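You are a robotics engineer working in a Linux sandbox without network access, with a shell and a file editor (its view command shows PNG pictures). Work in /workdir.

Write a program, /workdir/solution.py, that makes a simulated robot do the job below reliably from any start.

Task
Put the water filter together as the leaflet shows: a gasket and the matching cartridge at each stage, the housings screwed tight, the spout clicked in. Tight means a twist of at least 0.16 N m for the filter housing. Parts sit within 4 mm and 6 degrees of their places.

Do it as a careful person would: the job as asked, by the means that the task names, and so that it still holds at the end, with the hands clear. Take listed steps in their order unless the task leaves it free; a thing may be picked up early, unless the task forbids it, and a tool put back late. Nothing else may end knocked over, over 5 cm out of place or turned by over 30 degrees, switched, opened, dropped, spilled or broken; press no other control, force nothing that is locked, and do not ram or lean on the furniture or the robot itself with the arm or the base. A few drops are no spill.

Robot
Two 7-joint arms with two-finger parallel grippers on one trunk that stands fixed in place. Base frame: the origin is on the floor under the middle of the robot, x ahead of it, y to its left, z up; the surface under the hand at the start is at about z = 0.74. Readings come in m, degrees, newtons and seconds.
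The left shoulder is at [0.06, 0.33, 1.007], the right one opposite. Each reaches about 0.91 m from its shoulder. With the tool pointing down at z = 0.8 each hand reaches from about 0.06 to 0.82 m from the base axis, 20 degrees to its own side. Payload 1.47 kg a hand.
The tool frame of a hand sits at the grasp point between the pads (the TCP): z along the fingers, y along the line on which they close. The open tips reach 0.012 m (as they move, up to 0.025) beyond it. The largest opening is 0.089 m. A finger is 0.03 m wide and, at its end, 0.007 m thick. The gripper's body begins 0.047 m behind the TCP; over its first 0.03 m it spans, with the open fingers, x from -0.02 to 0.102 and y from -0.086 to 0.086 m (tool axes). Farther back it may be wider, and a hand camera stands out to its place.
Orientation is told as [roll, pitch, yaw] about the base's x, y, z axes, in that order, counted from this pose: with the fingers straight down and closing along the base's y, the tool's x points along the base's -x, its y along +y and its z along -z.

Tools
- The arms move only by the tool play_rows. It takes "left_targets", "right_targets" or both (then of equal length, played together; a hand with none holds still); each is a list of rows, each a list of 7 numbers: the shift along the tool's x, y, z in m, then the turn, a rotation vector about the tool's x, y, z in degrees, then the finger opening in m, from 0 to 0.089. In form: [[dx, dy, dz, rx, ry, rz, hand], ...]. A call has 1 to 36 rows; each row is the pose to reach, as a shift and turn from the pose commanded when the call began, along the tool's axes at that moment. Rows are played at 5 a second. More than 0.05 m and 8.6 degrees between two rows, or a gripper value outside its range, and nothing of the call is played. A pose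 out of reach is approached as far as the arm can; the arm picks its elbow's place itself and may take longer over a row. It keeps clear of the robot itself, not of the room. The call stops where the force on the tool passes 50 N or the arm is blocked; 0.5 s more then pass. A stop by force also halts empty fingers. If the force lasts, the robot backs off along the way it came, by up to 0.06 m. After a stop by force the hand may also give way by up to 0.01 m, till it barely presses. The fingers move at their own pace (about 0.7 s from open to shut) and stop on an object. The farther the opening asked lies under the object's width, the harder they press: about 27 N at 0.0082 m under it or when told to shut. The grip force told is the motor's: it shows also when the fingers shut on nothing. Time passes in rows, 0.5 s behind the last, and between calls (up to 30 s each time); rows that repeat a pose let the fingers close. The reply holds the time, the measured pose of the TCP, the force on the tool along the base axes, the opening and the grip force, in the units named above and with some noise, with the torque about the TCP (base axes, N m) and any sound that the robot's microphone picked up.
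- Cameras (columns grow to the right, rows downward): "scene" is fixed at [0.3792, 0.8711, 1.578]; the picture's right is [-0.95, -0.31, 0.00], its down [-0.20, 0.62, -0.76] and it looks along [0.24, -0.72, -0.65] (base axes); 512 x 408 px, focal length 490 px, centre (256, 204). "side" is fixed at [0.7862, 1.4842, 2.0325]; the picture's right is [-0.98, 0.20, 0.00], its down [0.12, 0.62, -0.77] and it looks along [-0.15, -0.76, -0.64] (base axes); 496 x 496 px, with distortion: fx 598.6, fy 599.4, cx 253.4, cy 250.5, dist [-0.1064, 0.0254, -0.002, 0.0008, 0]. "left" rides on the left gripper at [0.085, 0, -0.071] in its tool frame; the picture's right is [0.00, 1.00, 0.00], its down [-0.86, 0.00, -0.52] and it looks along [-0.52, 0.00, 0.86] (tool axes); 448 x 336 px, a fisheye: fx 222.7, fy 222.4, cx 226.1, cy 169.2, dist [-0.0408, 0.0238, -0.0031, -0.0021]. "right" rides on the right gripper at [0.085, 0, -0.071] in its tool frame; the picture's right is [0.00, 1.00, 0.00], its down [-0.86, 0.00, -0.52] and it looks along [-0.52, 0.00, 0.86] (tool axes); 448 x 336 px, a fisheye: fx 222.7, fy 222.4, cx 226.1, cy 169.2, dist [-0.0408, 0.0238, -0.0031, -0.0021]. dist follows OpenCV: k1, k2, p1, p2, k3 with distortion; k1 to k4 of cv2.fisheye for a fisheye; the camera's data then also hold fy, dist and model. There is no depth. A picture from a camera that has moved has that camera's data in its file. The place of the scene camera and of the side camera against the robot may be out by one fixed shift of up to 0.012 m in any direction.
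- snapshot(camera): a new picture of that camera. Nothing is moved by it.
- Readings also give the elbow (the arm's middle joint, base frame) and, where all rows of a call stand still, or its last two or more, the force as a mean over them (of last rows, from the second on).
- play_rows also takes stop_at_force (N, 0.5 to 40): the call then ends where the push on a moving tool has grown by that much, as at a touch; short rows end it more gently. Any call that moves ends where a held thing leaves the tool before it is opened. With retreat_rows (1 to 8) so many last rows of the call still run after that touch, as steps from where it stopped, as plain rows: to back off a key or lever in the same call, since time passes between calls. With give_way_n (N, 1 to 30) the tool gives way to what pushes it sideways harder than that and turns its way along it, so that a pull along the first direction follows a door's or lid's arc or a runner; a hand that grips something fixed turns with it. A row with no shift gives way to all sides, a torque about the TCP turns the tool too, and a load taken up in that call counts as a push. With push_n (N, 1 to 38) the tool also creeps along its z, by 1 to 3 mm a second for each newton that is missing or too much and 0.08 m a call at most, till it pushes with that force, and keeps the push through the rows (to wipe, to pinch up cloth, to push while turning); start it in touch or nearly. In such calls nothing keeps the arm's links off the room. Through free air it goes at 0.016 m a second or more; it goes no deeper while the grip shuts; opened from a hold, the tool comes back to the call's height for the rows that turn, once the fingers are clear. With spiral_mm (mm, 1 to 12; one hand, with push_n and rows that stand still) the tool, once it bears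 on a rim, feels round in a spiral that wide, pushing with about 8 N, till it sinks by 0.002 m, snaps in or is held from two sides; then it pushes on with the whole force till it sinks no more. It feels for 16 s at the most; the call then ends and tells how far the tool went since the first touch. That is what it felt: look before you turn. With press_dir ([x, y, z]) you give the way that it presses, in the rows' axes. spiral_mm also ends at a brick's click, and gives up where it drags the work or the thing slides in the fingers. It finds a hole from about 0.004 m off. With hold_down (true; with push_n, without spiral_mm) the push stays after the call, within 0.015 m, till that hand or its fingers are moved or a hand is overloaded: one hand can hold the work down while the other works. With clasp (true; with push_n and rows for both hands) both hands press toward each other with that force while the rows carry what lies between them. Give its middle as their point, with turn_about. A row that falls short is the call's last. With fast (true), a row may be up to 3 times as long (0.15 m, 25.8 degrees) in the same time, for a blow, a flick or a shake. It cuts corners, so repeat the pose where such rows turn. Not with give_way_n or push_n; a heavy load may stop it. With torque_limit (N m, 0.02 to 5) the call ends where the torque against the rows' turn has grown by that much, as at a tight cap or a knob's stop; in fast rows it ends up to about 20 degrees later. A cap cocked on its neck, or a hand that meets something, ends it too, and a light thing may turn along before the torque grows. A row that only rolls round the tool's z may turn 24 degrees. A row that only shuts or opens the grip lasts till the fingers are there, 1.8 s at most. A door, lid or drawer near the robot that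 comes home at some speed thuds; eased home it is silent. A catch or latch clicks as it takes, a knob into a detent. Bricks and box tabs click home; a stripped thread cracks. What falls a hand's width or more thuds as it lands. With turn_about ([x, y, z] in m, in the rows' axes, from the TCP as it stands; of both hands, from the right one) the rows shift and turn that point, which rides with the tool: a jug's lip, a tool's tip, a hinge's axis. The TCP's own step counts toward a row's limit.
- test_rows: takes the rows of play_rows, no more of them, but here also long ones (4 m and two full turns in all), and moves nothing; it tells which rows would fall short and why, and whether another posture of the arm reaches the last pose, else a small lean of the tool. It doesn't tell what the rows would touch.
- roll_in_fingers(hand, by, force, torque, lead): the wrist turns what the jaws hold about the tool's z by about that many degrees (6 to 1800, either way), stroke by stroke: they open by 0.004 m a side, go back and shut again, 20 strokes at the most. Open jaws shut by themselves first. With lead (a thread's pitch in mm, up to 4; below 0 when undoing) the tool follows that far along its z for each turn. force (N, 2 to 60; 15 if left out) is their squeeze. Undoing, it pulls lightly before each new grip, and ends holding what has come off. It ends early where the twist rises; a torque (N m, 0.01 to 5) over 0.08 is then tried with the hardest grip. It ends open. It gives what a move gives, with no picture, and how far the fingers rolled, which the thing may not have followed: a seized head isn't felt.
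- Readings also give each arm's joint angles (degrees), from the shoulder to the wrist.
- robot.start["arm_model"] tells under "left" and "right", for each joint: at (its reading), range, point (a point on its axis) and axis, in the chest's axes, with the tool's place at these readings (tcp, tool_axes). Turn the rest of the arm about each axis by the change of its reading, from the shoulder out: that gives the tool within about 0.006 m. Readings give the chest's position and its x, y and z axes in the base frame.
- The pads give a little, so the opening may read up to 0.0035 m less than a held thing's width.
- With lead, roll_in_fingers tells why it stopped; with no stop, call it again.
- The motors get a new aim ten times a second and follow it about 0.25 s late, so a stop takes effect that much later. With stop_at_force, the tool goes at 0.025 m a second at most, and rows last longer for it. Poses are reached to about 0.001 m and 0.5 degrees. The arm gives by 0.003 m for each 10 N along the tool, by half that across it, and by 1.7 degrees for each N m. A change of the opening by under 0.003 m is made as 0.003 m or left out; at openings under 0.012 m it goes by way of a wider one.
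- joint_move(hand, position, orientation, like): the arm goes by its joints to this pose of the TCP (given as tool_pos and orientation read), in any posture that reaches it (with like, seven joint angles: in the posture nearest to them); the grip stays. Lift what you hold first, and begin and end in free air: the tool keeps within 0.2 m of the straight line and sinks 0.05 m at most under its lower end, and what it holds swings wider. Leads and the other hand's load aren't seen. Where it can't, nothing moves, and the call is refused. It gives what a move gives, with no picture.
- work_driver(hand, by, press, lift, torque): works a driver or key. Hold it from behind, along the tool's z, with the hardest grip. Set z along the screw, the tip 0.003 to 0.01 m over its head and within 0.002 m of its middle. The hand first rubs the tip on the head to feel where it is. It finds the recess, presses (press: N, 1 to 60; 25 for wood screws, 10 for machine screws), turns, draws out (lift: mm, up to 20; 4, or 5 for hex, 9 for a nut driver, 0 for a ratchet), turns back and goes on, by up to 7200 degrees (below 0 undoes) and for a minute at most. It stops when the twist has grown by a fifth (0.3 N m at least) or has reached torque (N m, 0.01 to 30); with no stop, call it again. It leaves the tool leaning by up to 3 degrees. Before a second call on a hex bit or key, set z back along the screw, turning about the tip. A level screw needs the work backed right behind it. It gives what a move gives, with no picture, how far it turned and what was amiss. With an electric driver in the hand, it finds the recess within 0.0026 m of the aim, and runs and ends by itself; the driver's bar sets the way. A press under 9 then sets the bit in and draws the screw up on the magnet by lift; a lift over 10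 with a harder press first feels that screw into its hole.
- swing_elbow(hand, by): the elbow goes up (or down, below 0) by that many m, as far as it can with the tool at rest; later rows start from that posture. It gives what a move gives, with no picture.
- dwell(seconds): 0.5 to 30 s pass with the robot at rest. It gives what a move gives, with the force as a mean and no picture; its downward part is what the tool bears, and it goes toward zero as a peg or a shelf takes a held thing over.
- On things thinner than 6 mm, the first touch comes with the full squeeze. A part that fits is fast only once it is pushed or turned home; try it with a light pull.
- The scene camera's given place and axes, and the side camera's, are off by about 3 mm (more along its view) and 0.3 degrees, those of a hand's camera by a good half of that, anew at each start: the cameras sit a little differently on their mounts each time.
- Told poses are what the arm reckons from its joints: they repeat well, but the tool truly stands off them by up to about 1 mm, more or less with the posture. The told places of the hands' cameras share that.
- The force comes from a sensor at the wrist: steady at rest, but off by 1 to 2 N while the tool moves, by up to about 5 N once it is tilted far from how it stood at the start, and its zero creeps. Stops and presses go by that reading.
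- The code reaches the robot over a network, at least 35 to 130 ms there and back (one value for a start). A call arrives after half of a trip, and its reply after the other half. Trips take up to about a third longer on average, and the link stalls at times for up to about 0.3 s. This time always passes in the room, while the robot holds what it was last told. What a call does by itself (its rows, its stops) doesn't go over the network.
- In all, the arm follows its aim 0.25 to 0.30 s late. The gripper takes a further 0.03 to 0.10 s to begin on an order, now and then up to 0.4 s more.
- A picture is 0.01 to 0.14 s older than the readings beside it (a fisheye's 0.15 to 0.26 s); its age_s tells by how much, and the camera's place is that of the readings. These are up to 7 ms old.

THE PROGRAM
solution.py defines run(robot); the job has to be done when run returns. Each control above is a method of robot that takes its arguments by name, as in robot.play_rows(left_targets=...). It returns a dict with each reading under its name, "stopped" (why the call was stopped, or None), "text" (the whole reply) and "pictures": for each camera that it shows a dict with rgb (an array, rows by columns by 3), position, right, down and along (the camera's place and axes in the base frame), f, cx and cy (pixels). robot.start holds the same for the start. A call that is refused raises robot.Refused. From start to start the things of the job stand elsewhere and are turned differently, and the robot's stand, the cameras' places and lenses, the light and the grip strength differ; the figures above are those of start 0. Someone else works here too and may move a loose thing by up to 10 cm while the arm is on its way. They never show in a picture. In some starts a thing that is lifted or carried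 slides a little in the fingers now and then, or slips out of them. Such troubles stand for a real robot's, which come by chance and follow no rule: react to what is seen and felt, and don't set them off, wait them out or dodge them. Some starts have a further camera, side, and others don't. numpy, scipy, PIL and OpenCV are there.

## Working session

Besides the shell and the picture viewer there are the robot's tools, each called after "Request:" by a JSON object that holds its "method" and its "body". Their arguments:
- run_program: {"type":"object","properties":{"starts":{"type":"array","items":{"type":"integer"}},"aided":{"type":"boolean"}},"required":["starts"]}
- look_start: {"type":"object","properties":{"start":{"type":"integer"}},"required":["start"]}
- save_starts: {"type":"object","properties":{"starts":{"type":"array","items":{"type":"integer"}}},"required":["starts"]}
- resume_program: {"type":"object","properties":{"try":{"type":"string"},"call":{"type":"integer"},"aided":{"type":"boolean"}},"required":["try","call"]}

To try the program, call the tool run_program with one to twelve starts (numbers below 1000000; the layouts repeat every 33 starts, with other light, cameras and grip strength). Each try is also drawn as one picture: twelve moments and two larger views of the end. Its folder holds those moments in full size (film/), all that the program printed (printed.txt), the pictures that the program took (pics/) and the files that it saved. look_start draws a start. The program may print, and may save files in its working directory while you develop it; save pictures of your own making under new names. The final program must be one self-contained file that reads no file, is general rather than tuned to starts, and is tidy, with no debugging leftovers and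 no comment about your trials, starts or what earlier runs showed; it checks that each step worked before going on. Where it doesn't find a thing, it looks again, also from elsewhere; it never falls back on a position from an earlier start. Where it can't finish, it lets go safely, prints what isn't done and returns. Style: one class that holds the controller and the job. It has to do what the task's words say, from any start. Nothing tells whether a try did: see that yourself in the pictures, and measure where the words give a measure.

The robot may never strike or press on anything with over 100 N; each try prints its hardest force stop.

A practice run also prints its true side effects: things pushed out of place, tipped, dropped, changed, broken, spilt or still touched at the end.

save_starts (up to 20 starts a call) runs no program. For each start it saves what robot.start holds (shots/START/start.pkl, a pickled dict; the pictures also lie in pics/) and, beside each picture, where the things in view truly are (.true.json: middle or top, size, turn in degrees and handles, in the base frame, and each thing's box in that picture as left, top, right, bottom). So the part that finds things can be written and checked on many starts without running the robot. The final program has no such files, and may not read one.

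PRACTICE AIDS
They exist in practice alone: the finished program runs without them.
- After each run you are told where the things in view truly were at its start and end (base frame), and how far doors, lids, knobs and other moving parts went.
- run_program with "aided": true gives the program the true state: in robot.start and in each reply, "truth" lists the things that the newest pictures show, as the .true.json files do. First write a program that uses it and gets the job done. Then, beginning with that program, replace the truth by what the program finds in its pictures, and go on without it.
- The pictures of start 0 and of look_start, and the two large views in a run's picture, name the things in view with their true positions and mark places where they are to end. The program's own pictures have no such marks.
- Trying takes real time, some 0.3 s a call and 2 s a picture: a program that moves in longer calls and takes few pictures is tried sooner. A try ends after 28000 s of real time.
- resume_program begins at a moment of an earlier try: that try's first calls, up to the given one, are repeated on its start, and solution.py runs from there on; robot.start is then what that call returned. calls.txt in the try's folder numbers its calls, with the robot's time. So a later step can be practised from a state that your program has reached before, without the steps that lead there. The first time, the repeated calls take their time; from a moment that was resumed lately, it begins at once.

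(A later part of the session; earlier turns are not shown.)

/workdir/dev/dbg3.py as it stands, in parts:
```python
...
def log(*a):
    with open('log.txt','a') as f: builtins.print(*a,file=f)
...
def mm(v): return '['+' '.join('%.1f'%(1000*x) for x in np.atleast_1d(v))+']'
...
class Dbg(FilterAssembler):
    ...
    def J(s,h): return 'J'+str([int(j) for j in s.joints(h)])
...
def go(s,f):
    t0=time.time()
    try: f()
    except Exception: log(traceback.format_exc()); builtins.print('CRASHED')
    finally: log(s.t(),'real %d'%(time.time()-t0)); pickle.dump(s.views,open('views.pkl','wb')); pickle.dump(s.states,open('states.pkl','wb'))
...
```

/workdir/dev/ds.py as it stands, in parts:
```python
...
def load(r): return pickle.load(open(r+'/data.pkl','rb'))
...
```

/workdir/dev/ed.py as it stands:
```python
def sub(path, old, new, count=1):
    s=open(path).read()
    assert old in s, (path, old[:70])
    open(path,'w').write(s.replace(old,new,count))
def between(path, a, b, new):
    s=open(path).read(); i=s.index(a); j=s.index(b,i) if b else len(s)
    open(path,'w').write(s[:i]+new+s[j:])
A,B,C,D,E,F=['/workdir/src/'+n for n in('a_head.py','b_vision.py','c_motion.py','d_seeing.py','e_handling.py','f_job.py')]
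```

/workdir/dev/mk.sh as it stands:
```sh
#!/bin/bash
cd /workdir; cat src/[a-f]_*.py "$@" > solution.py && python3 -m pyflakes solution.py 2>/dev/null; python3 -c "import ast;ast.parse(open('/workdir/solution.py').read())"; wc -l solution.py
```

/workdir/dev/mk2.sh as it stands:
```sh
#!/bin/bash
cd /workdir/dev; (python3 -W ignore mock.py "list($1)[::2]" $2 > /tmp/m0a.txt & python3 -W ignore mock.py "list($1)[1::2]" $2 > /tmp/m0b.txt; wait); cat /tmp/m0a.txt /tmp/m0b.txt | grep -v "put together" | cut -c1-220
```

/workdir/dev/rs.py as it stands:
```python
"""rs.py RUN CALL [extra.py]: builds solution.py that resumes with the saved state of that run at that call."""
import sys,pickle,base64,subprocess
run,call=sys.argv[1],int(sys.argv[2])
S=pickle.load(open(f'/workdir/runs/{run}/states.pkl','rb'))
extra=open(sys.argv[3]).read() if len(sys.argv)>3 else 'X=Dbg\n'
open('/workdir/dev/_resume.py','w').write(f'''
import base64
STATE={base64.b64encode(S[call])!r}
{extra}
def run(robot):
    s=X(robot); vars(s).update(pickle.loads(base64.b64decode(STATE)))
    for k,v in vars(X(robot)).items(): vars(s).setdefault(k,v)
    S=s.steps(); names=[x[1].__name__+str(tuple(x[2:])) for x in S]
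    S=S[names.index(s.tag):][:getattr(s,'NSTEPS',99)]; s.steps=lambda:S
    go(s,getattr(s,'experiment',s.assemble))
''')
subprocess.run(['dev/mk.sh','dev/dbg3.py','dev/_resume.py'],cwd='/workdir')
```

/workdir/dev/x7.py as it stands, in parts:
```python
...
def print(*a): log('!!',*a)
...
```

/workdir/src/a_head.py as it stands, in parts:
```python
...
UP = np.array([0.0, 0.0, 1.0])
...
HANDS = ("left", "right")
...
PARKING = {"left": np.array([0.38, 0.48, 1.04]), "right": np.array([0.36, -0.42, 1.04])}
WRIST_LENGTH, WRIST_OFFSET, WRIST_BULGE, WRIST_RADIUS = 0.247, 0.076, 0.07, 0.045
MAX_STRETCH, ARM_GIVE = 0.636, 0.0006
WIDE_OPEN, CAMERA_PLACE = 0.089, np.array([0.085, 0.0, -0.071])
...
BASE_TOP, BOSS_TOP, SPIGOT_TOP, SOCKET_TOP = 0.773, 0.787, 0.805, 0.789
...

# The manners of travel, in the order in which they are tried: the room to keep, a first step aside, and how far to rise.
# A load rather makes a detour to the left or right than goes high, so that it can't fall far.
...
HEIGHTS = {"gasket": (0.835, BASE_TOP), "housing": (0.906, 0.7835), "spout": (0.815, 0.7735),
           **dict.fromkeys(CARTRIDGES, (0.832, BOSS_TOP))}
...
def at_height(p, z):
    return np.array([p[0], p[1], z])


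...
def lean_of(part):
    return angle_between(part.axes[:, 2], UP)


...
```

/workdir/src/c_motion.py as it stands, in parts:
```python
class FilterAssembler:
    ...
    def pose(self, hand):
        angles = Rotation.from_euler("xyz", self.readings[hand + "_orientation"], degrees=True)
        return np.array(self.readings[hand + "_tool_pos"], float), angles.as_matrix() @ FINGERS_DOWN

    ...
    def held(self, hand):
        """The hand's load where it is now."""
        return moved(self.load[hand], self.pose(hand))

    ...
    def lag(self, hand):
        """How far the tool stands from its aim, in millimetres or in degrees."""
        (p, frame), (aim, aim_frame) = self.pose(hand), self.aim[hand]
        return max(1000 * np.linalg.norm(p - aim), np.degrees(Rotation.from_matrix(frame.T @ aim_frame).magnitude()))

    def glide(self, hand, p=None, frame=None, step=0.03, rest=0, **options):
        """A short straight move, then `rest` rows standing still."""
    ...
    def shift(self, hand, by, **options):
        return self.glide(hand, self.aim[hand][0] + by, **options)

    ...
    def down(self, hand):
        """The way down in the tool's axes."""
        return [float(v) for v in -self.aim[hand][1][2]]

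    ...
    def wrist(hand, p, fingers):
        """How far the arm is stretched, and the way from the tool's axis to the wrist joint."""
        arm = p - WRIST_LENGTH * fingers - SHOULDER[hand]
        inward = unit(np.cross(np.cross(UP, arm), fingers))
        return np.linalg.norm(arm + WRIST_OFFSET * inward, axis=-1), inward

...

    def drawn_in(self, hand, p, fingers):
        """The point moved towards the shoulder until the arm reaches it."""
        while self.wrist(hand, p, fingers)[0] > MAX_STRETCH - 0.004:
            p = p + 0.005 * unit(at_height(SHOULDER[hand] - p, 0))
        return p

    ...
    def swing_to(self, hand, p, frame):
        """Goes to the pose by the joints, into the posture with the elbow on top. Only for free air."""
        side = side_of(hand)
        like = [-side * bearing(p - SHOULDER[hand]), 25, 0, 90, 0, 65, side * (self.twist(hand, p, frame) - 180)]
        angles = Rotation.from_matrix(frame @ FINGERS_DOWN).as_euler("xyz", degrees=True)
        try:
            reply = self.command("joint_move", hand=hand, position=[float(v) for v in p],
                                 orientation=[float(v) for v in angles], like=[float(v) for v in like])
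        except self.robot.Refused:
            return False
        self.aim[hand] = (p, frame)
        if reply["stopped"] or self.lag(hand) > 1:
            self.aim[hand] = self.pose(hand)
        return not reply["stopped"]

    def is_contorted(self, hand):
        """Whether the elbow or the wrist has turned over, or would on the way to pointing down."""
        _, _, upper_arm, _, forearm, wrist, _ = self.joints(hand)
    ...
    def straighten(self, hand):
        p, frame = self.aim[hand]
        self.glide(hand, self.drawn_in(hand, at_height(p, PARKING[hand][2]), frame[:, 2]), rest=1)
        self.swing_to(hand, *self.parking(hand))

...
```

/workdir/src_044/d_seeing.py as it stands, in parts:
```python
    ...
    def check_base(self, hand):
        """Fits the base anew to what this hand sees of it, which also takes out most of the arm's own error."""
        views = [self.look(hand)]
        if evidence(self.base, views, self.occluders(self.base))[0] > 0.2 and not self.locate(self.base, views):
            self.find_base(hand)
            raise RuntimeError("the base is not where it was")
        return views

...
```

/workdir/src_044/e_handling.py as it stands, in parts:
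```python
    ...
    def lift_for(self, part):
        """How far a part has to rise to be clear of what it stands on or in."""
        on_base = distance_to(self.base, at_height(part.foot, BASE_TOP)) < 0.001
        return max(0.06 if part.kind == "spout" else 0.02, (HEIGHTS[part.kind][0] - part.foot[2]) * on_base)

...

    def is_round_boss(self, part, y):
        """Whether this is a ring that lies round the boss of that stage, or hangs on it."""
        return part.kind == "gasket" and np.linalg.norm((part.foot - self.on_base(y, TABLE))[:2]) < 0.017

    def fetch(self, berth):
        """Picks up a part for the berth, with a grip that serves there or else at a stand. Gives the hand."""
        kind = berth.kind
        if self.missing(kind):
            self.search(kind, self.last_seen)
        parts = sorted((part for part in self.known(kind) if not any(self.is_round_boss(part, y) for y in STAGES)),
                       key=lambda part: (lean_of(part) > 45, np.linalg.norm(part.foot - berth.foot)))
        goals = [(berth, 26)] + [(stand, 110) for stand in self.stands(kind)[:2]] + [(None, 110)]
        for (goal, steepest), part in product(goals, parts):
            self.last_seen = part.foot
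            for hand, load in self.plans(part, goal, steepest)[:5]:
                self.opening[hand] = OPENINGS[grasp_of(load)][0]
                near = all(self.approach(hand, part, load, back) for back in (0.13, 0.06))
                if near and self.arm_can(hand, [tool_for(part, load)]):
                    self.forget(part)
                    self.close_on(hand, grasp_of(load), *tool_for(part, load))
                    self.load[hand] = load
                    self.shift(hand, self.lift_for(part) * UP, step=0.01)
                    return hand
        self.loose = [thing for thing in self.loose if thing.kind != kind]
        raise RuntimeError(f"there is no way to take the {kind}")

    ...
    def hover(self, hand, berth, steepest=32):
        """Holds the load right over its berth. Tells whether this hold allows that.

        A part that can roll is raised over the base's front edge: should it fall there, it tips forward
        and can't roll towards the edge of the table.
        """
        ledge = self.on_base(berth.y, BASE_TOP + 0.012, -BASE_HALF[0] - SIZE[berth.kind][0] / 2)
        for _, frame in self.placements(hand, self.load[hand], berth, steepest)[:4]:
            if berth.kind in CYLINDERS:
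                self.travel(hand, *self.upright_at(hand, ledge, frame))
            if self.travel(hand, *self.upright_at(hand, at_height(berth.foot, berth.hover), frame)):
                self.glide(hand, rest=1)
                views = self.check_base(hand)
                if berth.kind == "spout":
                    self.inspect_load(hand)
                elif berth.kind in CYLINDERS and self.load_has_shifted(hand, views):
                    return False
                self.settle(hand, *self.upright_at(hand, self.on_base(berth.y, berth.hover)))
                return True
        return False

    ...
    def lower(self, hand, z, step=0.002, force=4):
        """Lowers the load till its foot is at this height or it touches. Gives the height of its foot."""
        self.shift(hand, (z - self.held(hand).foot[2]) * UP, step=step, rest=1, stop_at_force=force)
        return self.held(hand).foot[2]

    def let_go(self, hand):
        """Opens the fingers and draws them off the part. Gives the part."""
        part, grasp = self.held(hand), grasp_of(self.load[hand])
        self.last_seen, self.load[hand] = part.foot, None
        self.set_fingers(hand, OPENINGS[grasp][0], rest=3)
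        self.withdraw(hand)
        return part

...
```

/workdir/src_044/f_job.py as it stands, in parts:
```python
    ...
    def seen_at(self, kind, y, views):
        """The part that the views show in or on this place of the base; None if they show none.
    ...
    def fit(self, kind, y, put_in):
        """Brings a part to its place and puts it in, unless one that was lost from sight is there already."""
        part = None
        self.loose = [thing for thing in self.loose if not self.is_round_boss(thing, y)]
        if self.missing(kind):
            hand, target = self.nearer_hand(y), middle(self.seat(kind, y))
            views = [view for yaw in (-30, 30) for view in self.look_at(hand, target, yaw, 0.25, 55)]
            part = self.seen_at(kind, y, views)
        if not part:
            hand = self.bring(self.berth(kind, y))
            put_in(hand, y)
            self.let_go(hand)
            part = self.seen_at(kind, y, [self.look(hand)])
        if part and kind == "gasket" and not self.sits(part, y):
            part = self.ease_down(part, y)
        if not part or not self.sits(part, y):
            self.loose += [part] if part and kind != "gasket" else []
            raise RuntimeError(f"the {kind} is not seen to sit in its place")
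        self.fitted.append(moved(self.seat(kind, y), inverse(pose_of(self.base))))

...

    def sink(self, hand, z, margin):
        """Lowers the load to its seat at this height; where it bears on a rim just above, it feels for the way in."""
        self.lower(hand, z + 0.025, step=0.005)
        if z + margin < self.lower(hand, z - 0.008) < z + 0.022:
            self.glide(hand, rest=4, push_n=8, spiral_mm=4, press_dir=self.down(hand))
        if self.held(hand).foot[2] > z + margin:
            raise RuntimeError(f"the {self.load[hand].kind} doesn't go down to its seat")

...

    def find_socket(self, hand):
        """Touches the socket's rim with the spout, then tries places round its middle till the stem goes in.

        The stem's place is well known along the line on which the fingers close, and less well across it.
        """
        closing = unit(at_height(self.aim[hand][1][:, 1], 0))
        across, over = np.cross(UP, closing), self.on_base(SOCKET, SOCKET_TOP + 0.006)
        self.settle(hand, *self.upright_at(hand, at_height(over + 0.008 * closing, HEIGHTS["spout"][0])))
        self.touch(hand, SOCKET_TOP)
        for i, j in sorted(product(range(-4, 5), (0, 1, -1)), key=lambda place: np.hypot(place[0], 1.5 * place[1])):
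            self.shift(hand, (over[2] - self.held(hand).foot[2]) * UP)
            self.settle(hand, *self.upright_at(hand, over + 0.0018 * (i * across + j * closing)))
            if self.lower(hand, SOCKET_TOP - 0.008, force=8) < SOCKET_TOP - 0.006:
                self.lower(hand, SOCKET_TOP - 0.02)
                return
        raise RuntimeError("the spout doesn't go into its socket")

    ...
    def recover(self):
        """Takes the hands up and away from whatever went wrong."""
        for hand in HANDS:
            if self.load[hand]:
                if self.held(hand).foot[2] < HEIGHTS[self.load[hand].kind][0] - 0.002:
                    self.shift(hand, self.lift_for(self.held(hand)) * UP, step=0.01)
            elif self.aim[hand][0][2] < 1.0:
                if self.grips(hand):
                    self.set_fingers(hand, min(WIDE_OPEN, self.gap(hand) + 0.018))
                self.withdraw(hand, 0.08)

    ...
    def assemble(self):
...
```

```bash
cd /workdir && cut -c1-240 runs/047_start304/log.txt; sed -n 113,200p runs/044_start6/log.txt | grep -v "housing NO [34]" | cut -c1-200
```

```text
start tcp [644.1 18.6 896.4] F [-0.6, -3.2, 10.0] T [-0.05, -0.08, 0.03] [('hou', '[644.0 106.0 838.0]', 0), ('hou', '[644.0 18.0 844.0]', 0), ('bas', '[644.0 -12.0 772.0]', 0)]
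stopped in row 2 (right hand): the force on the tool changed by as much as was asked; the commanded pose now lies on the row's line, as far along as the tool got
lift 3 tcp [644.0 18.6 896.4] F [0.6, -0.2, 0.4] T [0.06, 0.03, 0.04] [('hou', '[644.0 106.0 838.0]', 0), ('hou', '[644.0 18.0 844.0]', 0), ('bas', '[644.0 -12.0 772.0]', 0)]
  rest tcp [644.0 18.6 896.4] F [0.4, -0.4, 0.2] T [0.06, 0.03, 0.03] [('hou', '[644.0 106.0 838.0]', 0), ('hou', '[644.0 18.0 844.0]', 0), ('bas', '[644.0 -12.0 772.0]', 0)]
  back tcp [644.0 18.6 896.4] F [0.3, -0.3, 0.3] T [0.03, 0.02, 0.04] [('hou', '[644.0 106.0 838.0]', 0), ('hou', '[644.0 18.0 844.0]', 0), ('bas', '[644.0 -12.0 772.0]', 0)]
stopped in row 2 (right hand): the force on the tool changed by as much as was asked; the commanded pose now lies on the row's line, as far along as the tool got
lift 4 tcp [644.0 18.6 896.4] F [0.5, -0.2, -0.3] T [0.0, 0.05, 0.05] [('hou', '[644.0 106.0 838.0]', 0), ('hou', '[644.0 18.0 844.0]', 0), ('bas', '[644.0 -12.0 772.0]', 0)]
  rest tcp [644.1 18.6 896.4] F [0.4, -0.2, 0.2] T [0.03, 0.04, 0.03] [('hou', '[644.0 106.0 838.0]', 0), ('hou', '[644.0 18.0 844.0]', 0), ('bas', '[644.0 -12.0 772.0]', 0)]
  back tcp [644.1 18.6 896.4] F [0.6, 0.0, 0.3] T [0.02, 0.04, 0.04] [('hou', '[644.0 106.0 838.0]', 0), ('hou', '[644.0 18.0 844.0]', 0), ('bas', '[644.0 -12.0 772.0]', 0)]
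stopped in row 2 (right hand): the force on the tool changed by as much as was asked; the commanded pose now lies on the row's line, as far along as the tool got
lift 5 tcp [644.1 18.6 896.4] F [0.5, 0.0, -0.3] T [-0.02, 0.05, 0.04] [('hou', '[644.0 106.0 838.0]', 0), ('hou', '[644.0 18.0 844.0]', 0), ('bas', '[644.0 -12.0 772.0]', 0)]
  rest tcp [644.1 18.6 896.4] F [0.6, 0.1, 0.0] T [-0.01, 0.05, 0.05] [('hou', '[644.0 106.0 838.0]', 0), ('hou', '[644.0 18.0 844.0]', 0), ('bas', '[644.0 -12.0 772.0]', 0)]
  back tcp [644.1 18.6 896.4] F [0.7, 0.1, 0.1] T [0.01, 0.05, 0.05] [('hou', '[644.0 106.0 838.0]', 0), ('hou', '[644.0 18.0 844.0]', 0), ('bas', '[644.0 -12.0 772.0]', 0)]
stopped in row 2 (right hand): the force on the tool changed by as much as was asked; the commanded pose now lies on the row's line, as far along as the tool got
lift 7 tcp [643.4 18.7 896.5] F [-1.8, -0.7, -0.1] T [0.01, 0.02, 0.02] [('hou', '[642.0 106.0 838.0]', 0), ('hou', '[643.0 18.0 844.0]', 0), ('bas', '[643.0 -12.0 772.0]', 0)]
  rest tcp [643.4 18.7 896.5] F [-2.5, -0.3, -0.1] T [0.01, 0.03, 0.04] [('hou', '[642.0 106.0 838.0]', 0), ('hou', '[643.0 18.0 844.0]', 0), ('bas', '[643.0 -12.0 772.0]', 0)]
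  back tcp [643.4 18.7 896.5] F [-2.5, -0.3, -0.1] T [0.03, 0.04, 0.05] [('hou', '[642.0 106.0 838.0]', 0), ('hou', '[643.0 18.0 844.0]', 0), ('bas', '[643.0 -12.0 772.0]', 0)]
607/313 real 38
   DROP C [636.7 105.0 905.7] -> [('sed', [639, 105, 837], 9), ('fil', [558, 91, 787], 110), ('fil', [605, 99, 912], 33)]
!! Trouble: dropped.
     v58 housing NO 2 ev 0.79 0.22 0.04 sc 0.24 [644.6 106.3 842.1] err [38.6 7.3 -69.9] tilt 1.7/33
   446/300 scan (0, (15, 55, 95), 0.34, 0.7) {}
   461/312 scan (0.35, (15, 55, 95), 0.34, 0.7) {}
   473/316 STRAIGHTEN left J[-120, 59, 126, 124, -43, 97, -78] J[-23, -24, -1, 128, 0, 75, -121]
     v64 tray OK 3 ev 0.99 0.96 0.98 sc 1.45 [726.7 316.3 740.0] err [-0.3 -0.7 0.0] tilt 0.0/0 yaw -1.8/-2.0
     v64 gasket OK 3 ev 0.99 0.83 1.00 sc 1.33 [685.0 317.8 755.0] err [-0.0 -0.2 0.0] tilt 0.0/0
     v64 gasket OK 3 ev 0.99 0.88 1.00 sc 1.38 [682.3 230.1 755.0] err [0.3 0.1 -0.0] tilt 0.0/0
     v64 gasket OK 3 ev 0.99 0.81 0.99 sc 1.31 [687.6 405.7 755.0] err [-0.4 -0.3 -0.0] tilt 0.0/0
   482/325 scan (-0.35, (15, 55, 95), 0.34, 0.7) {}
   499/332 STRAIGHTEN right J[119, -52, -86, 90, -58, 87, -132] J[-2, -33, -10, 134, -6, 78, -143]
     v67 tray OK 3 ev 0.90 0.89 0.90 sc 1.34 [722.6 -349.5 740.0] err [0.6 -0.5 0.0] tilt 0.0/0 yaw -5.5/-6.0
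     v67 housing OK 3 ev 0.99 0.88 0.56 sc 1.16 [743.8 -440.9 804.5] err [0.8 -0.9 0.5] tilt 0.0/0
     v67 spout OK 3 ev 0.99 0.58 0.35 sc 0.76 [674.9 -301.3 836.8] err [1.0 -0.4 -1.1] tilt 1.7/2 yaw -6.0/-5.0
   504/338 scan (0, (0, 35, 75, 120), 0.3, 0.63) {}
     v71 housing OK 4 ev 0.99 0.57 0.29 sc 0.72 [557.2 90.1 787.7] err [-0.8 -0.9 0.7] tilt 110.9/110
   519/350 scan (0.35, (0, 35, 75, 120), 0.3, 0.63) {}
   536/357 STRAIGHTEN left J[104, -44, -85, 109, -49, 72, -147] J[-11, -24, -11, 128, -4, 76, -145]
     v75 tray OK 4 ev 0.94 0.86 0.93 sc 1.32 [726.8 316.4 740.0] err [-0.2 -0.6 0.0] tilt 0.0/0 yaw -1.8/-2.0
     v75 gasket OK 4 ev 0.99 0.83 1.00 sc 1.33 [684.7 318.1 755.0] err [-0.3 0.1 -0.0] tilt 0.0/0
     v75 gasket OK 4 ev 0.99 0.85 1.00 sc 1.35 [682.0 230.4 755.0] err [0.0 0.4 -0.0] tilt 0.0/0
     v75 gasket OK 4 ev 0.99 0.77 0.99 sc 1.27 [687.4 405.9 755.0] err [-0.6 -0.1 -0.0] tilt 0.0/0
   545/366 scan (-0.35, (0, 35, 75, 120), 0.3, 0.63) {}
     v79 tray OK 4 ev 0.88 0.89 0.88 sc 1.33 [722.7 -349.7 740.0] err [0.7 -0.7 0.0] tilt 0.0/0 yaw -5.5/-6.0
     v79 housing OK 4 ev 0.99 0.84 0.47 sc 1.07 [744.1 -441.0 804.5] err [1.1 -1.0 0.5] tilt 0.0/0
     v79 spout OK 4 ev 0.99 0.53 0.32 sc 0.69 [674.8 -300.8 837.0] err [0.9 0.0 -0.8] tilt 1.8/2 yaw -5.9/-5.0
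   LOST
     v80 housing OK 1 ev 0.33 0.90 0.86 sc 1.33 [744.1 -441.1 804.5] err [1.1 -1.1 0.5] tilt 0.0/0
     v81 housing OK 1 ev 0.62 0.83 0.43 sc 1.04 [743.9 -441.0 804.5] err [0.9 -1.0 0.5] tilt 0.0/0
   583/392 grip right housing lean 18 twist 200 gap 0.058 27.8 miss [-0.3 0.1 0.8] Fz 0.1
   595/396 lower to [726.0] got [525.5 0.7 740.7] F [-0.1, 0.3, -0.5] gap 0.058 28.1 lean 18 twist 190
       fit_load v82 1 1 score 0.91 err [0.4 -1.3 -0.1] tilt 0.3/0
       fit_load v82 1 1 score 0.89 err [0.4 -1.3 -0.1] tilt 0.3/0
     in hand change True [-1.0 0.6 -0.3] [-0.3 -0.4 -0.1]
     v83 base NO 1 ev 0.26 0.00 0.10 sc 0.05 [645.1 -12.0 740.0] err [0.1 0.0 0.0] tilt 0.0/0 yaw -0.0/0.0
     v84 base OK 1 ev 0.57 0.70 0.58 sc 0.99 [643.0 -13.5 740.0] err [-2.0 -1.5 0.0] tilt 0.0/0 yaw 0.1/0.0
     v84 base OK 1 ev 0.59 0.71 0.58 sc 1.00 [643.0 -13.5 740.0] err [-2.0 -1.5 0.0] tilt 0.0/0 yaw 0.1/0.0
     v84 base NO 1 ev 0.74 0.38 0.31 sc 0.53 [780.2 175.5 740.0] err [135.2 187.5 0.0] tilt 0.0/0 yaw -42.7/0.0
     v84 base NO 1 ev 0.77 0.35 0.33 sc 0.52 [777.2 178.6 740.0] err [132.2 190.6 0.0] tilt 0.0/0 yaw -45.2/0.0
     v84 base OK 1 ev 0.57 0.70 0.59 sc 0.99 [643.0 -13.5 740.0] err [-2.0 -1.5 0.0] tilt 0.0/0 yaw -0.2/0.0
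     v84 base NO 1 ev 0.79 0.33 0.34 sc 0.50 [775.1 180.6 740.0] err [130.1 192.6 0.0] tilt 0.0/0 yaw -46.9/0.0
!! Trouble: the base is not where it was.
   615/408 lower to [726.0] got [525.8 -0.5 746.0] F [-0.2, 0.7, 0.3] gap 0.058 27.6 lean 18 twist 190
       fit_load v85 1 1 score 0.35 err [7.5 5.5 -5.6] tilt 0.7/17
       fit_load v85 7 17 score 0.70 err [0.8 -1.0 -4.2] tilt 12.4/17
       fit_load v85 1 1 score 0.71 err [0.7 -1.0 -4.2] tilt 12.5/17
     in hand change False [-18.6 -0.1 -9.0] [ -0.1 -12.1  -0. ]
   616/410 SET DOWN
       fit_load v86 1 1 score 0.69 err [1.2 -0.5 -4.8] tilt 0.4/5
       fit_load v86 1 1 score 0.69 err [1.1 -0.6 -4.8] tilt 0.4/5
     in hand change True [-0.0 0.1 -0.0] [0.1 0.  0. ]
   625/416 lower to [725.0] got [523.8 0.8 737.7] F [0.0, 0.7, -0.4] gap 0.058 27.8 lean 30 twist 190
     v87 housing OK 1 ev 0.79 0.86 0.75 sc 1.23 [518.7 -2.2 800.5] err [-0.3 -0.2 0.5] tilt 0.0/0
     v88 housing OK 1 ev 0.87 0.79 0.69 sc 1.14 [519.6 -2.4 800.5] err [0.6 -0.4 0.5] tilt 0.0/0
   648/433 grip left housing lean 0 twist 125 gap 0.0572 27.4 miss [-0.0 -0.5 0.7] Fz 0.9
   655/437 lower to [726.0] got [526.1 0.4 740.4] F [0.1, -0.1, 0.1] gap 0.0572 27.9 lean 0 twist 140
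       fit_load v89 1 1 score 1.18 err [0.1 -0.3 -0.0] tilt 0.6/1
       fit_load v89 1 1 score 1.18 err [0.1 -0.2 -0.2] tilt 0.7/1
     in hand change True [-0.9 0.8 -0.0] [-0.6  0.2  0. ]
     v90 base OK 1 ev 0.45 0.81 0.76 sc 1.19 [646.8 -13.5 740.0] err [-2.2 -1.5 0.0] tilt 0.0/6 yaw -0.6/0.0
       fit_load v90 1 1 score 0.89 err [-0.0 -0.2 -0.1] tilt 1.8/1
   668/448 lower to [808.5] got [647.3 105.0 901.9] F [-3.4, -1.3, 0.2] gap 0.0572 27.8 lean 0 twist 141
   669/449 lower to [775.5] got [647.3 105.3 901.8] F [-3.6, -1.3, 0.6] gap 0.0572 28.2 lean 0 twist 141
!! Trouble: the housing doesn't go down to its seat.
   678/453 lower to [726.0] got [525.0 0.2 740.5] F [-0.5, 0.2, 0.5] gap 0.0572 28.0 lean 0 twist 184
```

```bash
cd /workdir/dev && python3 - <<'EOF'
from ed import *
sub(A,"MAX_STRETCH, ARM_GIVE = 0.636, 0.0006","MAX_STRETCH, FOLDED_STRETCH, ARM_GIVE = 0.636, 0.38, 0.0006")
sub(A,"# The manners of travel, in the order in which they are tried: the room to keep, a first step aside, and how far to rise.","# The manners of travel, in the order of choice: the room to keep, a first step aside, and how far to rise.")
sub(C,'''    def drawn_in(self, hand, p, fingers):
        """The point moved towards the shoulder until the arm reaches it."""
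        while self.wrist(hand, p, fingers)[0] > MAX_STRETCH - 0.004:''','''    def drawn_in(self, hand, p, fingers, stretch=MAX_STRETCH - 0.004):
        """The point moved towards the shoulder until the arm reaches it with no more than this stretch."""
        while self.wrist(hand, p, fingers)[0] > stretch:''')
sub(C,'''        if reply["stopped"] or self.lag(hand) > 1:
            self.aim[hand] = self.pose(hand)
        return not reply["stopped"]
''','''        if reply["stopped"] or self.lag(hand) > 1:
            self.aim[hand] = self.pose(hand)
        if reply["stopped"]:
            raise RuntimeError(f"the {hand} arm was stopped: {reply['stopped']}")
        return True
''')
sub(C,'''        p, frame = self.aim[hand]
        self.glide(hand, self.drawn_in(hand, at_height(p, PARKING[hand][2]), frame[:, 2]), rest=1)
        self.swing_to''','''        """Brings the arm into its usual posture. It is folded first, since a stretched one would swing wide."""
        p, fingers = at_height(self.aim[hand][0], PARKING[hand][2]), self.aim[hand][1][:, 2]
        self.glide(hand, self.drawn_in(hand, p, fingers))
        self.glide(hand, self.drawn_in(hand, p, fingers, FOLDED_STRETCH), rest=1)
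        self.swing_to''')
sub(E,'''                    self.shift(hand, self.lift_for(part) * UP, step=0.01)
                    return hand
''','''                    self.lift(hand)
                    return hand
''')
sub(E,'''    def is_round_boss(self''','''    def lift(self, hand):
        """Lifts the load clear. A housing that has met its thread would take the base along, and is let go."""
        part = self.held(hand)
        rise = self.lift_for(part)
        guard = {"stop_at_force": 4} if part.kind == "housing" and rise > 0.06 and lean_of(part) < 15 else {}
        if self.shift(hand, rise * UP, step=0.01, **guard)["stopped"]:
            self.let_go(hand)
            raise RuntimeError("the housing holds on to the base")

    def is_round_boss(self''')
sub(F,'''                    self.shift(hand, self.lift_for(self.held(hand)) * UP, step=0.01)
''','''                    self.lift(hand)
''')
between(F,"    def sink(self","    def find_socket",'''    def sink(self, hand, z, margin, limit):
        """Lowers the load to its seat at this height, to within the limit.

        Where it stops higher than the margin, it may bear on a rim, and feels for the way in.
        """
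        self.lower(hand, z + 0.025, step=0.005)
        if z + margin < self.lower(hand, z - 0.008) < z + 0.022:
            self.glide(hand, rest=4, push_n=8, spiral_mm=4, press_dir=self.down(hand))
        if self.held(hand).foot[2] > z + limit:
            raise RuntimeError(f"the {self.load[hand].kind} doesn't go down to its seat")

    def put_cartridge_in(self, hand, _):
        self.sink(hand, BOSS_TOP, 0.007, 0.007)

    def put_housing_on(self, hand, _):
        """A housing that is down over its cartridge stays there; screwing it on shows whether it has met its thread."""
        self.sink(hand, HEIGHTS["housing"][1], 0.0022, 0.05)

''')
sub(F,'''            part = self.seen_at(kind, y, views)
''','''            self.check_base(hand)
            part = self.seen_at(kind, y, views)
''')
EOF
cd /workdir; grep -n "^596/\|^737/" runs/045_start307/log.txt; python3 - <<'EOF'
import pickle
print(sorted(pickle.load(open('/workdir/runs/045_start307/states.pkl','rb'))))
EOF
cat > dev/x8.py <<'EOF'
class X(Dbg):
    NSTEPS=1
    def command(s,name,**k):
        r=super().command(name,**k)
        if name!='snapshot' and s.ncall<462: log('      ',name,mm(s.pose('right')[0]),s.J('right'),s.readings['right_elbow'])
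        return r
    def experiment(s):
        s.aim={k:s.pose(k) for k in HANDS}; s.opening['right']=0.075; s.assemble()
EOF
python3 dev/rs.py 045_start307 446 dev/x8.py
```

```text
146:596/397 fit_housing(1,) cpu 31
164:737/446 fit_housing(2,) cpu 33
[0, 55, 86, 119, 154, 186, 318, 349, 384, 397, 433, 446, 491, 502, 547]
1711 solution.py
```

Request:
{"method": "resume_program", "body": {"try": "045_start307", "call": 451}}

```text
start 307: the program ran to its end; ended at 806 s after 39 calls; force stops 0; side effects: none; picture: runs/048_start307/film.png
truly, at the start (base frame, m): rubber gasket middle [0.668, 0.416, 0.755], turned -94.0 degrees; sediment cartridge middle [0.732, 0.338, 0.791], turned 84.0 degrees; rubber gasket middle [0.663, 0.328, 0.755], turned -94.0 degrees; carbon cartridge middle [0.741, 0.235, 0.791], turned -94.0 degrees; rubber gasket middle [0.657, 0.24, 0.755], turned -94.0 degrees; mineral cartridge middle [0.752, 0.411, 0.791], turned -94.0 degrees; filter housing middle [0.759, -0.251, 0.804], turned -97.0 degrees; filter housing middle [0.757, -0.349, 0.804], turned 82.0 degrees; filter housing middle [0.739, -0.426, 0.804], turned -97.0 degrees; gooseneck spout middle [0.645, -0.282, 0.837], turned -97.0 degrees; filter base middle [0.645, -0.012, 0.772], turned -90.0 degrees; parts tray middle [0.719, -0.335, 0.759], turned -97.0 degrees
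truly, at the end (base frame, m): rubber gasket middle [0.647, 0.108, 0.775], turned -136.0 degrees; sediment cartridge middle [0.647, 0.108, 0.835], turned 56.0 degrees; rubber gasket middle [0.645, 0.02, 0.775], turned -91.0 degrees; carbon cartridge middle [0.646, 0.02, 0.835], turned -92.0 degrees; rubber gasket middle [0.644, -0.068, 0.775], turned -106.0 degrees; mineral cartridge middle [0.644, -0.069, 0.835], turned -137.0 degrees; filter housing middle [0.647, 0.107, 0.838], turned -85.0 degrees; filter housing middle [0.645, 0.019, 0.838], turned 95.0 degrees; filter housing middle [0.643, -0.069, 0.844], turned -60.0 degrees; gooseneck spout middle [0.645, -0.282, 0.837], turned -97.0 degrees
The water filter is put together.
```

```bash
cd /workdir && cut -c1-200 runs/048_start307/log.txt | head -40
```

```text
744/446 fit_housing(2,) cpu 0
       play_rows [694.5 -421.0 1040.2] J[147, -48, -124, 48, -38, 97, -1] [0.284, -0.4189, 1.1811]
       play_rows [387.6 -377.6 1039.5] J[114, 42, -138, 130, 26, 84, -43] [0.0219, -0.162, 1.2501]
       joint_move [359.8 -419.7 1040.0] J[-15, -32, 0, 134, 0, 78, -15] [-0.05, -0.299, 1.282]
   754/449 STRAIGHTEN right J[149, -53, -126, 48, -40, 92, -1] J[-15, -32, 0, 134, 0, 78, -15]
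       play_rows [719.1 -423.0 981.7] J[-9, 44, 2, 49, -1, 85, -15] [0.2999, -0.3669, 1.1791]
     v0 housing OK 1 ev 0.74 0.78 0.60 sc 1.08 [739.2 -426.0 804.5] tilt 0.0
       play_rows [739.3 -425.9 913.1] J[-9, 50, 2, 51, -1, 78, -15] [0.3162, -0.369, 1.1529]
     v1 housing OK 1 ev 0.88 0.75 0.54 sc 1.02 [738.7 -426.3 804.5] tilt 0.0
       play_rows [739.0 -426.0 888.0] J[-9, 50, 2, 55, -1, 74, -15] [0.3162, -0.369, 1.1529]
       play_rows [739.1 -426.0 888.2] J[-9, 50, 2, 55, -1, 74, -15] [0.3162, -0.369, 1.1529]
       play_rows [737.9 -426.2 888.1] J[-9, 50, 2, 55, -1, 74, -15] [0.316, -0.3701, 1.1539]
       play_rows [739.4 -426.7 888.0] J[-9, 50, 2, 54, -1, 74, -15] [0.3171, -0.37, 1.152]
       play_rows [739.0 -426.8 852.9] J[-9, 51, 2, 58, -1, 69, -15] [0.3189, -0.3699, 1.1468]
   767/462 grip right housing lean 0 twist 196 gap 0.0581 26.5 miss [0.4 -0.5 0.1] Fz 0.6
   779/466 lower to [726.0] got [524.7 -79.8 740.2] F [-0.1, 0.1, 0.2] gap 0.0581 26.0 lean 0 twist 195
       fit_load v2 1 1 score 1.01 tilt 0.0
       fit_load v2 1 1 score 1.00 tilt 0.0
     in hand change True [-0.6 0.2 -0.0] [-0.1  0.1  0. ]
     v3 base OK 1 ev 0.30 0.87 0.87 sc 1.30 [644.4 -10.3 740.0] tilt 0.0
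       fit_load v3 1 1 score 0.95 tilt 0.2
   795/479 lower to [808.5] got [642.8 -68.0 808.2] F [-0.6, 0.2, -1.0] gap 0.0581 25.8 lean 0 twist 199
   799/480 lower to [775.5] got [643.7 -68.9 783.1] F [0.0, -1.8, -0.2] gap 0.0581 26.0 lean 0 twist 199
     v4 housing OK 1 ev 0.84 0.75 0.33 sc 0.92 [643.5 -68.3 844.0] tilt 0.5
802/483 clear_hands(<bound method Dbg.set_down of <<run_path>.X object at 0x7fabfde35550>>,) cpu 2
!! The water filter is put together.
806/485 real 70
```

```bash
cd /workdir && grep -n -B14 -A4 "789/466" runs/045_start304/log.txt | grep -v "housing NO [34]" | cut -c1-200; grep -H -B3 "slipped out" runs/045_start*/log.txt | cut -c1-190 | grep -v "^--" | head -60
```

```text
216-     v85 housing OK 1 ev 0.59 0.67 0.36 sc 0.85 [789.1 -451.9 804.5] tilt 0.0
217-     v86 housing OK 1 ev 0.77 0.65 0.19 sc 0.74 [789.2 -451.6 804.5] tilt 0.0
218-   772/457 grip right housing lean 10 twist 201 gap 0.0581 26.2 miss [-0.1 0.4 0.1] Fz -0.2
219-   781/460 TRAVEL FAILED right [525.0 0.0 877.0] [ 0.2  0.1 -1. ] tw 173 lag 0.0 cannot 0 J[-8, 24, 49, 110, -28, 46, 26]
220-   784/462 TRAVEL FAILED right [525.0 0.0 877.0] [ 0.1 -0.1 -1. ] tw 110 lag 0.0 cannot 0 J[8, 25, 34, 104, -29, 52, 85]
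221-   787/464 TRAVEL FAILED right [525.0 -0.0 877.0] [ 0.1  0.1 -1. ] tw 189 lag 0.0 cannot 0 J[-12, 29, 50, 109, -31, 45, 12]
222:   789/466 play_rows ['heard: thud']
223:   789/466 play_rows STOP stopped in row 5 (right hand): the held thing left the tool; the commanded pose is now the measured one
224-!! Trouble: the housing slipped out of the fingers.
225-     v88 housing NO 2 ev 0.86 0.13 -0.04 sc 0.12 [641.2 17.3 842.6] tilt 1.9
226-   805/477 scan (0, (0, 35, 75, 120), 0.3, 0.63) {}
runs/045_start228/log.txt-     v35 mineral OK 1 ev 0.99 0.93 0.89 sc 1.38 [771.6 458.0 791.5] tilt 0.0
runs/045_start228/log.txt-   215/159 grip left mineral lean 10 twist 331 gap 0.0373 24.5 miss [0.4 0.0 -0.3] Fz 0.1
runs/045_start228/log.txt-   218/162 play_rows STOP stopped in row 5 (left hand): the held thing left the tool; the commanded pose is now the measured one
runs/045_start228/log.txt:!! Trouble: the mineral slipped out of the fingers.
runs/045_start300/log.txt-     v37 mineral OK 1 ev 0.99 0.93 0.88 sc 1.37 [730.2 539.0 791.5] tilt 0.0
runs/045_start300/log.txt-   224/168 grip left mineral lean 0 twist 242 gap 0.0369 21.6 miss [0.5 0.1 -0.0] Fz -0.1
runs/045_start300/log.txt-   228/171 play_rows STOP stopped in row 7 (left hand): the held thing left the tool; the commanded pose is now the measured one
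runs/045_start300/log.txt:!! Trouble: the mineral slipped out of the fingers.
runs/045_start304/log.txt-   787/464 TRAVEL FAILED right [525.0 -0.0 877.0] [ 0.1  0.1 -1. ] tw 189 lag 0.0 cannot 0 J[-12, 29, 50, 109, -31, 45, 12]
runs/045_start304/log.txt-   789/466 play_rows ['heard: thud']
runs/045_start304/log.txt-   789/466 play_rows STOP stopped in row 5 (right hand): the held thing left the tool; the commanded pose is now the measured one
runs/045_start304/log.txt:!! Trouble: the housing slipped out of the fingers.
runs/045_start306/log.txt-       fit_load v45 1 1 score 1.16 tilt 0.3
runs/045_start306/log.txt-     in hand change True [0.8 -0.2 -0.0] [ 0.1  0.5 -0. ]
runs/045_start306/log.txt-   346/241 play_rows STOP stopped in row 4 (left hand): the held thing left the tool; the commanded pose is now the measured one
runs/045_start306/log.txt:!! Trouble: the carbon slipped out of the fingers.
runs/045_start307/log.txt-     v40 carbon OK 1 ev 0.99 0.86 0.76 sc 1.24 [739.9 235.5 791.5] tilt 0.0
runs/045_start307/log.txt-   268/199 grip left carbon lean 0 twist 334 gap 0.0377 26.7 miss [0.1 -0.2 0.4] Fz 0.6
runs/045_start307/log.txt-   271/202 play_rows STOP stopped in row 4 (left hand): the held thing left the tool; the commanded pose is now the measured one
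runs/045_start307/log.txt:!! Trouble: the carbon slipped out of the fingers.
runs/045_start307/log.txt-     v47 carbon OK 1 ev 0.99 0.72 0.77 sc 1.11 [743.2 234.9 791.5] tilt 0.0
runs/045_start307/log.txt-   303/230 grip left carbon lean 0 twist 109 gap 0.0372 26.1 miss [0.5 -0.0 0.2] Fz 0.0
runs/045_start307/log.txt-   309/233 play_rows STOP stopped in row 19 (left hand): the held thing left the tool; the commanded pose is now the measured one
runs/045_start307/log.txt:!! Trouble: the carbon slipped out of the fingers.
runs/045_start309/log.txt-     v40 carbon OK 1 ev 0.99 0.95 0.81 sc 1.35 [750.5 214.6 791.5] tilt 0.0
runs/045_start309/log.txt-   277/199 grip left carbon lean 0 twist 22 gap 0.0372 27.8 miss [0.6 -0.1 -0.2] Fz 0.7
runs/045_start309/log.txt-   282/202 play_rows STOP stopped in row 14 (left hand): the held thing left the tool; the commanded pose is now the measured one
runs/045_start309/log.txt:!! Trouble: the carbon slipped out of the fingers.
runs/045_start310/log.txt-     v35 mineral OK 1 ev 0.99 0.88 0.89 sc 1.33 [745.2 403.5 791.5] tilt 0.0
runs/045_start310/log.txt-   238/169 grip left mineral lean 10 twist 337 gap 0.0376 25.8 miss [-0.3 -0.1 0.5] Fz 1.2
runs/045_start310/log.txt-   246/172 play_rows STOP stopped in row 30 (left hand): the held thing left the tool; the commanded pose is now the measured one
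runs/045_start310/log.txt:!! Trouble: the mineral slipped out of the fingers.
runs/045_start310/log.txt-     v47 carbon OK 1 ev 0.99 0.87 0.73 sc 1.23 [746.9 228.3 791.5] tilt 0.0
runs/045_start310/log.txt-   343/241 grip left carbon lean 0 twist 323 gap 0.0353 25.7 miss [1.0 0.1 0.0] Fz 0.2
runs/045_start310/log.txt-   349/244 play_rows STOP stopped in row 21 (left hand): the held thing left the tool; the commanded pose is now the measured one
runs/045_start310/log.txt:!! Trouble: the carbon slipped out of the fingers.
```

```bash
cd /workdir && awk 'length>120' src/*.py; dev/mk2.sh "range(0,33,3)" 1 2>&1 | cut -c1-150; dev/mk.sh dev/dbg3.py; rm -rf src_048; cp -r src src_048
```

```text
0 [] t 675 cpu 8 gL:4 gL:0 gL:0 mL:10 cL:10 sL:10 hR:18 hL:0 hR:10 hL:0 hR:0 hR:0 sR:2
6 [] t 663 cpu 8 gL:4 gL:0 gL:0 mL:10 cL:10 sL:10 hR:18 hL:0 hR:10 hL:0 hR:0 x hR:0 sR:2
12 [] t 653 cpu 12 gL:8 gL:0 gL:0 mL:18 cL:0 sL:0 hR:10 hL:0 hR:0 hR:0 hR:0 x hR:0 sR:2
18 [-115] t 697 cpu 11 gL:8 gL:0 gL:0 mL:18 cL:0 sL:0 hR:10 hL:0 hR:0 hR:0 hR:0 RELAY(89) hR:0 hR:0 sR:2
24 [] t 658 cpu 11 gL:4 gL:0 gL:0 mL:10 cL:0 sL:10 hR:18 hL:0 hR:10 hL:0 hR:0 x hR:0 sR:2
30 [-155, -10] t 713 cpu 13 gL:4 gL:0 gL:0 mL:10 cL:0 sL:0 hR:18 hL:0 hR:0 RELAY(89) hR:10 hL:0 hR:33 RELAY(60) hR:0 hR:0 sR:2
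3 [166] t 722 cpu 17 gL:0 gL:0 gL:0 mL:0 cL:0 sL:0 hR:10 RELAY(10) hL:0 x hL:0 hR:18 hL:0 hR:46 RELAY(45) hL:0 hL:0 sR:2
9 [-101] t 686 cpu 11 gL:0 gL:0 gL:0 mL:10 cL:0 sL:10 hR:25 hL:0 hR:18 hL:0 hR:15 RELAY(75) hR:10 hR:0 sR:2
15 [] t 693 cpu 11 gL:0 gL:0 gL:0 mL:0 cL:0 sL:0 hR:10 RELAY(10) hL:0 hL:0 hR:18 hL:0 hR:10 hL:0 sR:2
21 [-139] t 694 cpu 12 gL:4 gL:0 gL:0 mL:10 cL:0 sL:0 hR:18 hL:0 hR:10 hL:0 hR:0 RELAY(89) hR:0 hR:0 sR:2
27 [48] t 681 cpu 11 gL:4 gL:0 gL:0 mL:10 cL:0 sL:0 hR:18 hL:0 hR:10 hL:0 hR:0 RELAY(89) hR:0 hR:0 sR:2
1693 solution.py
```

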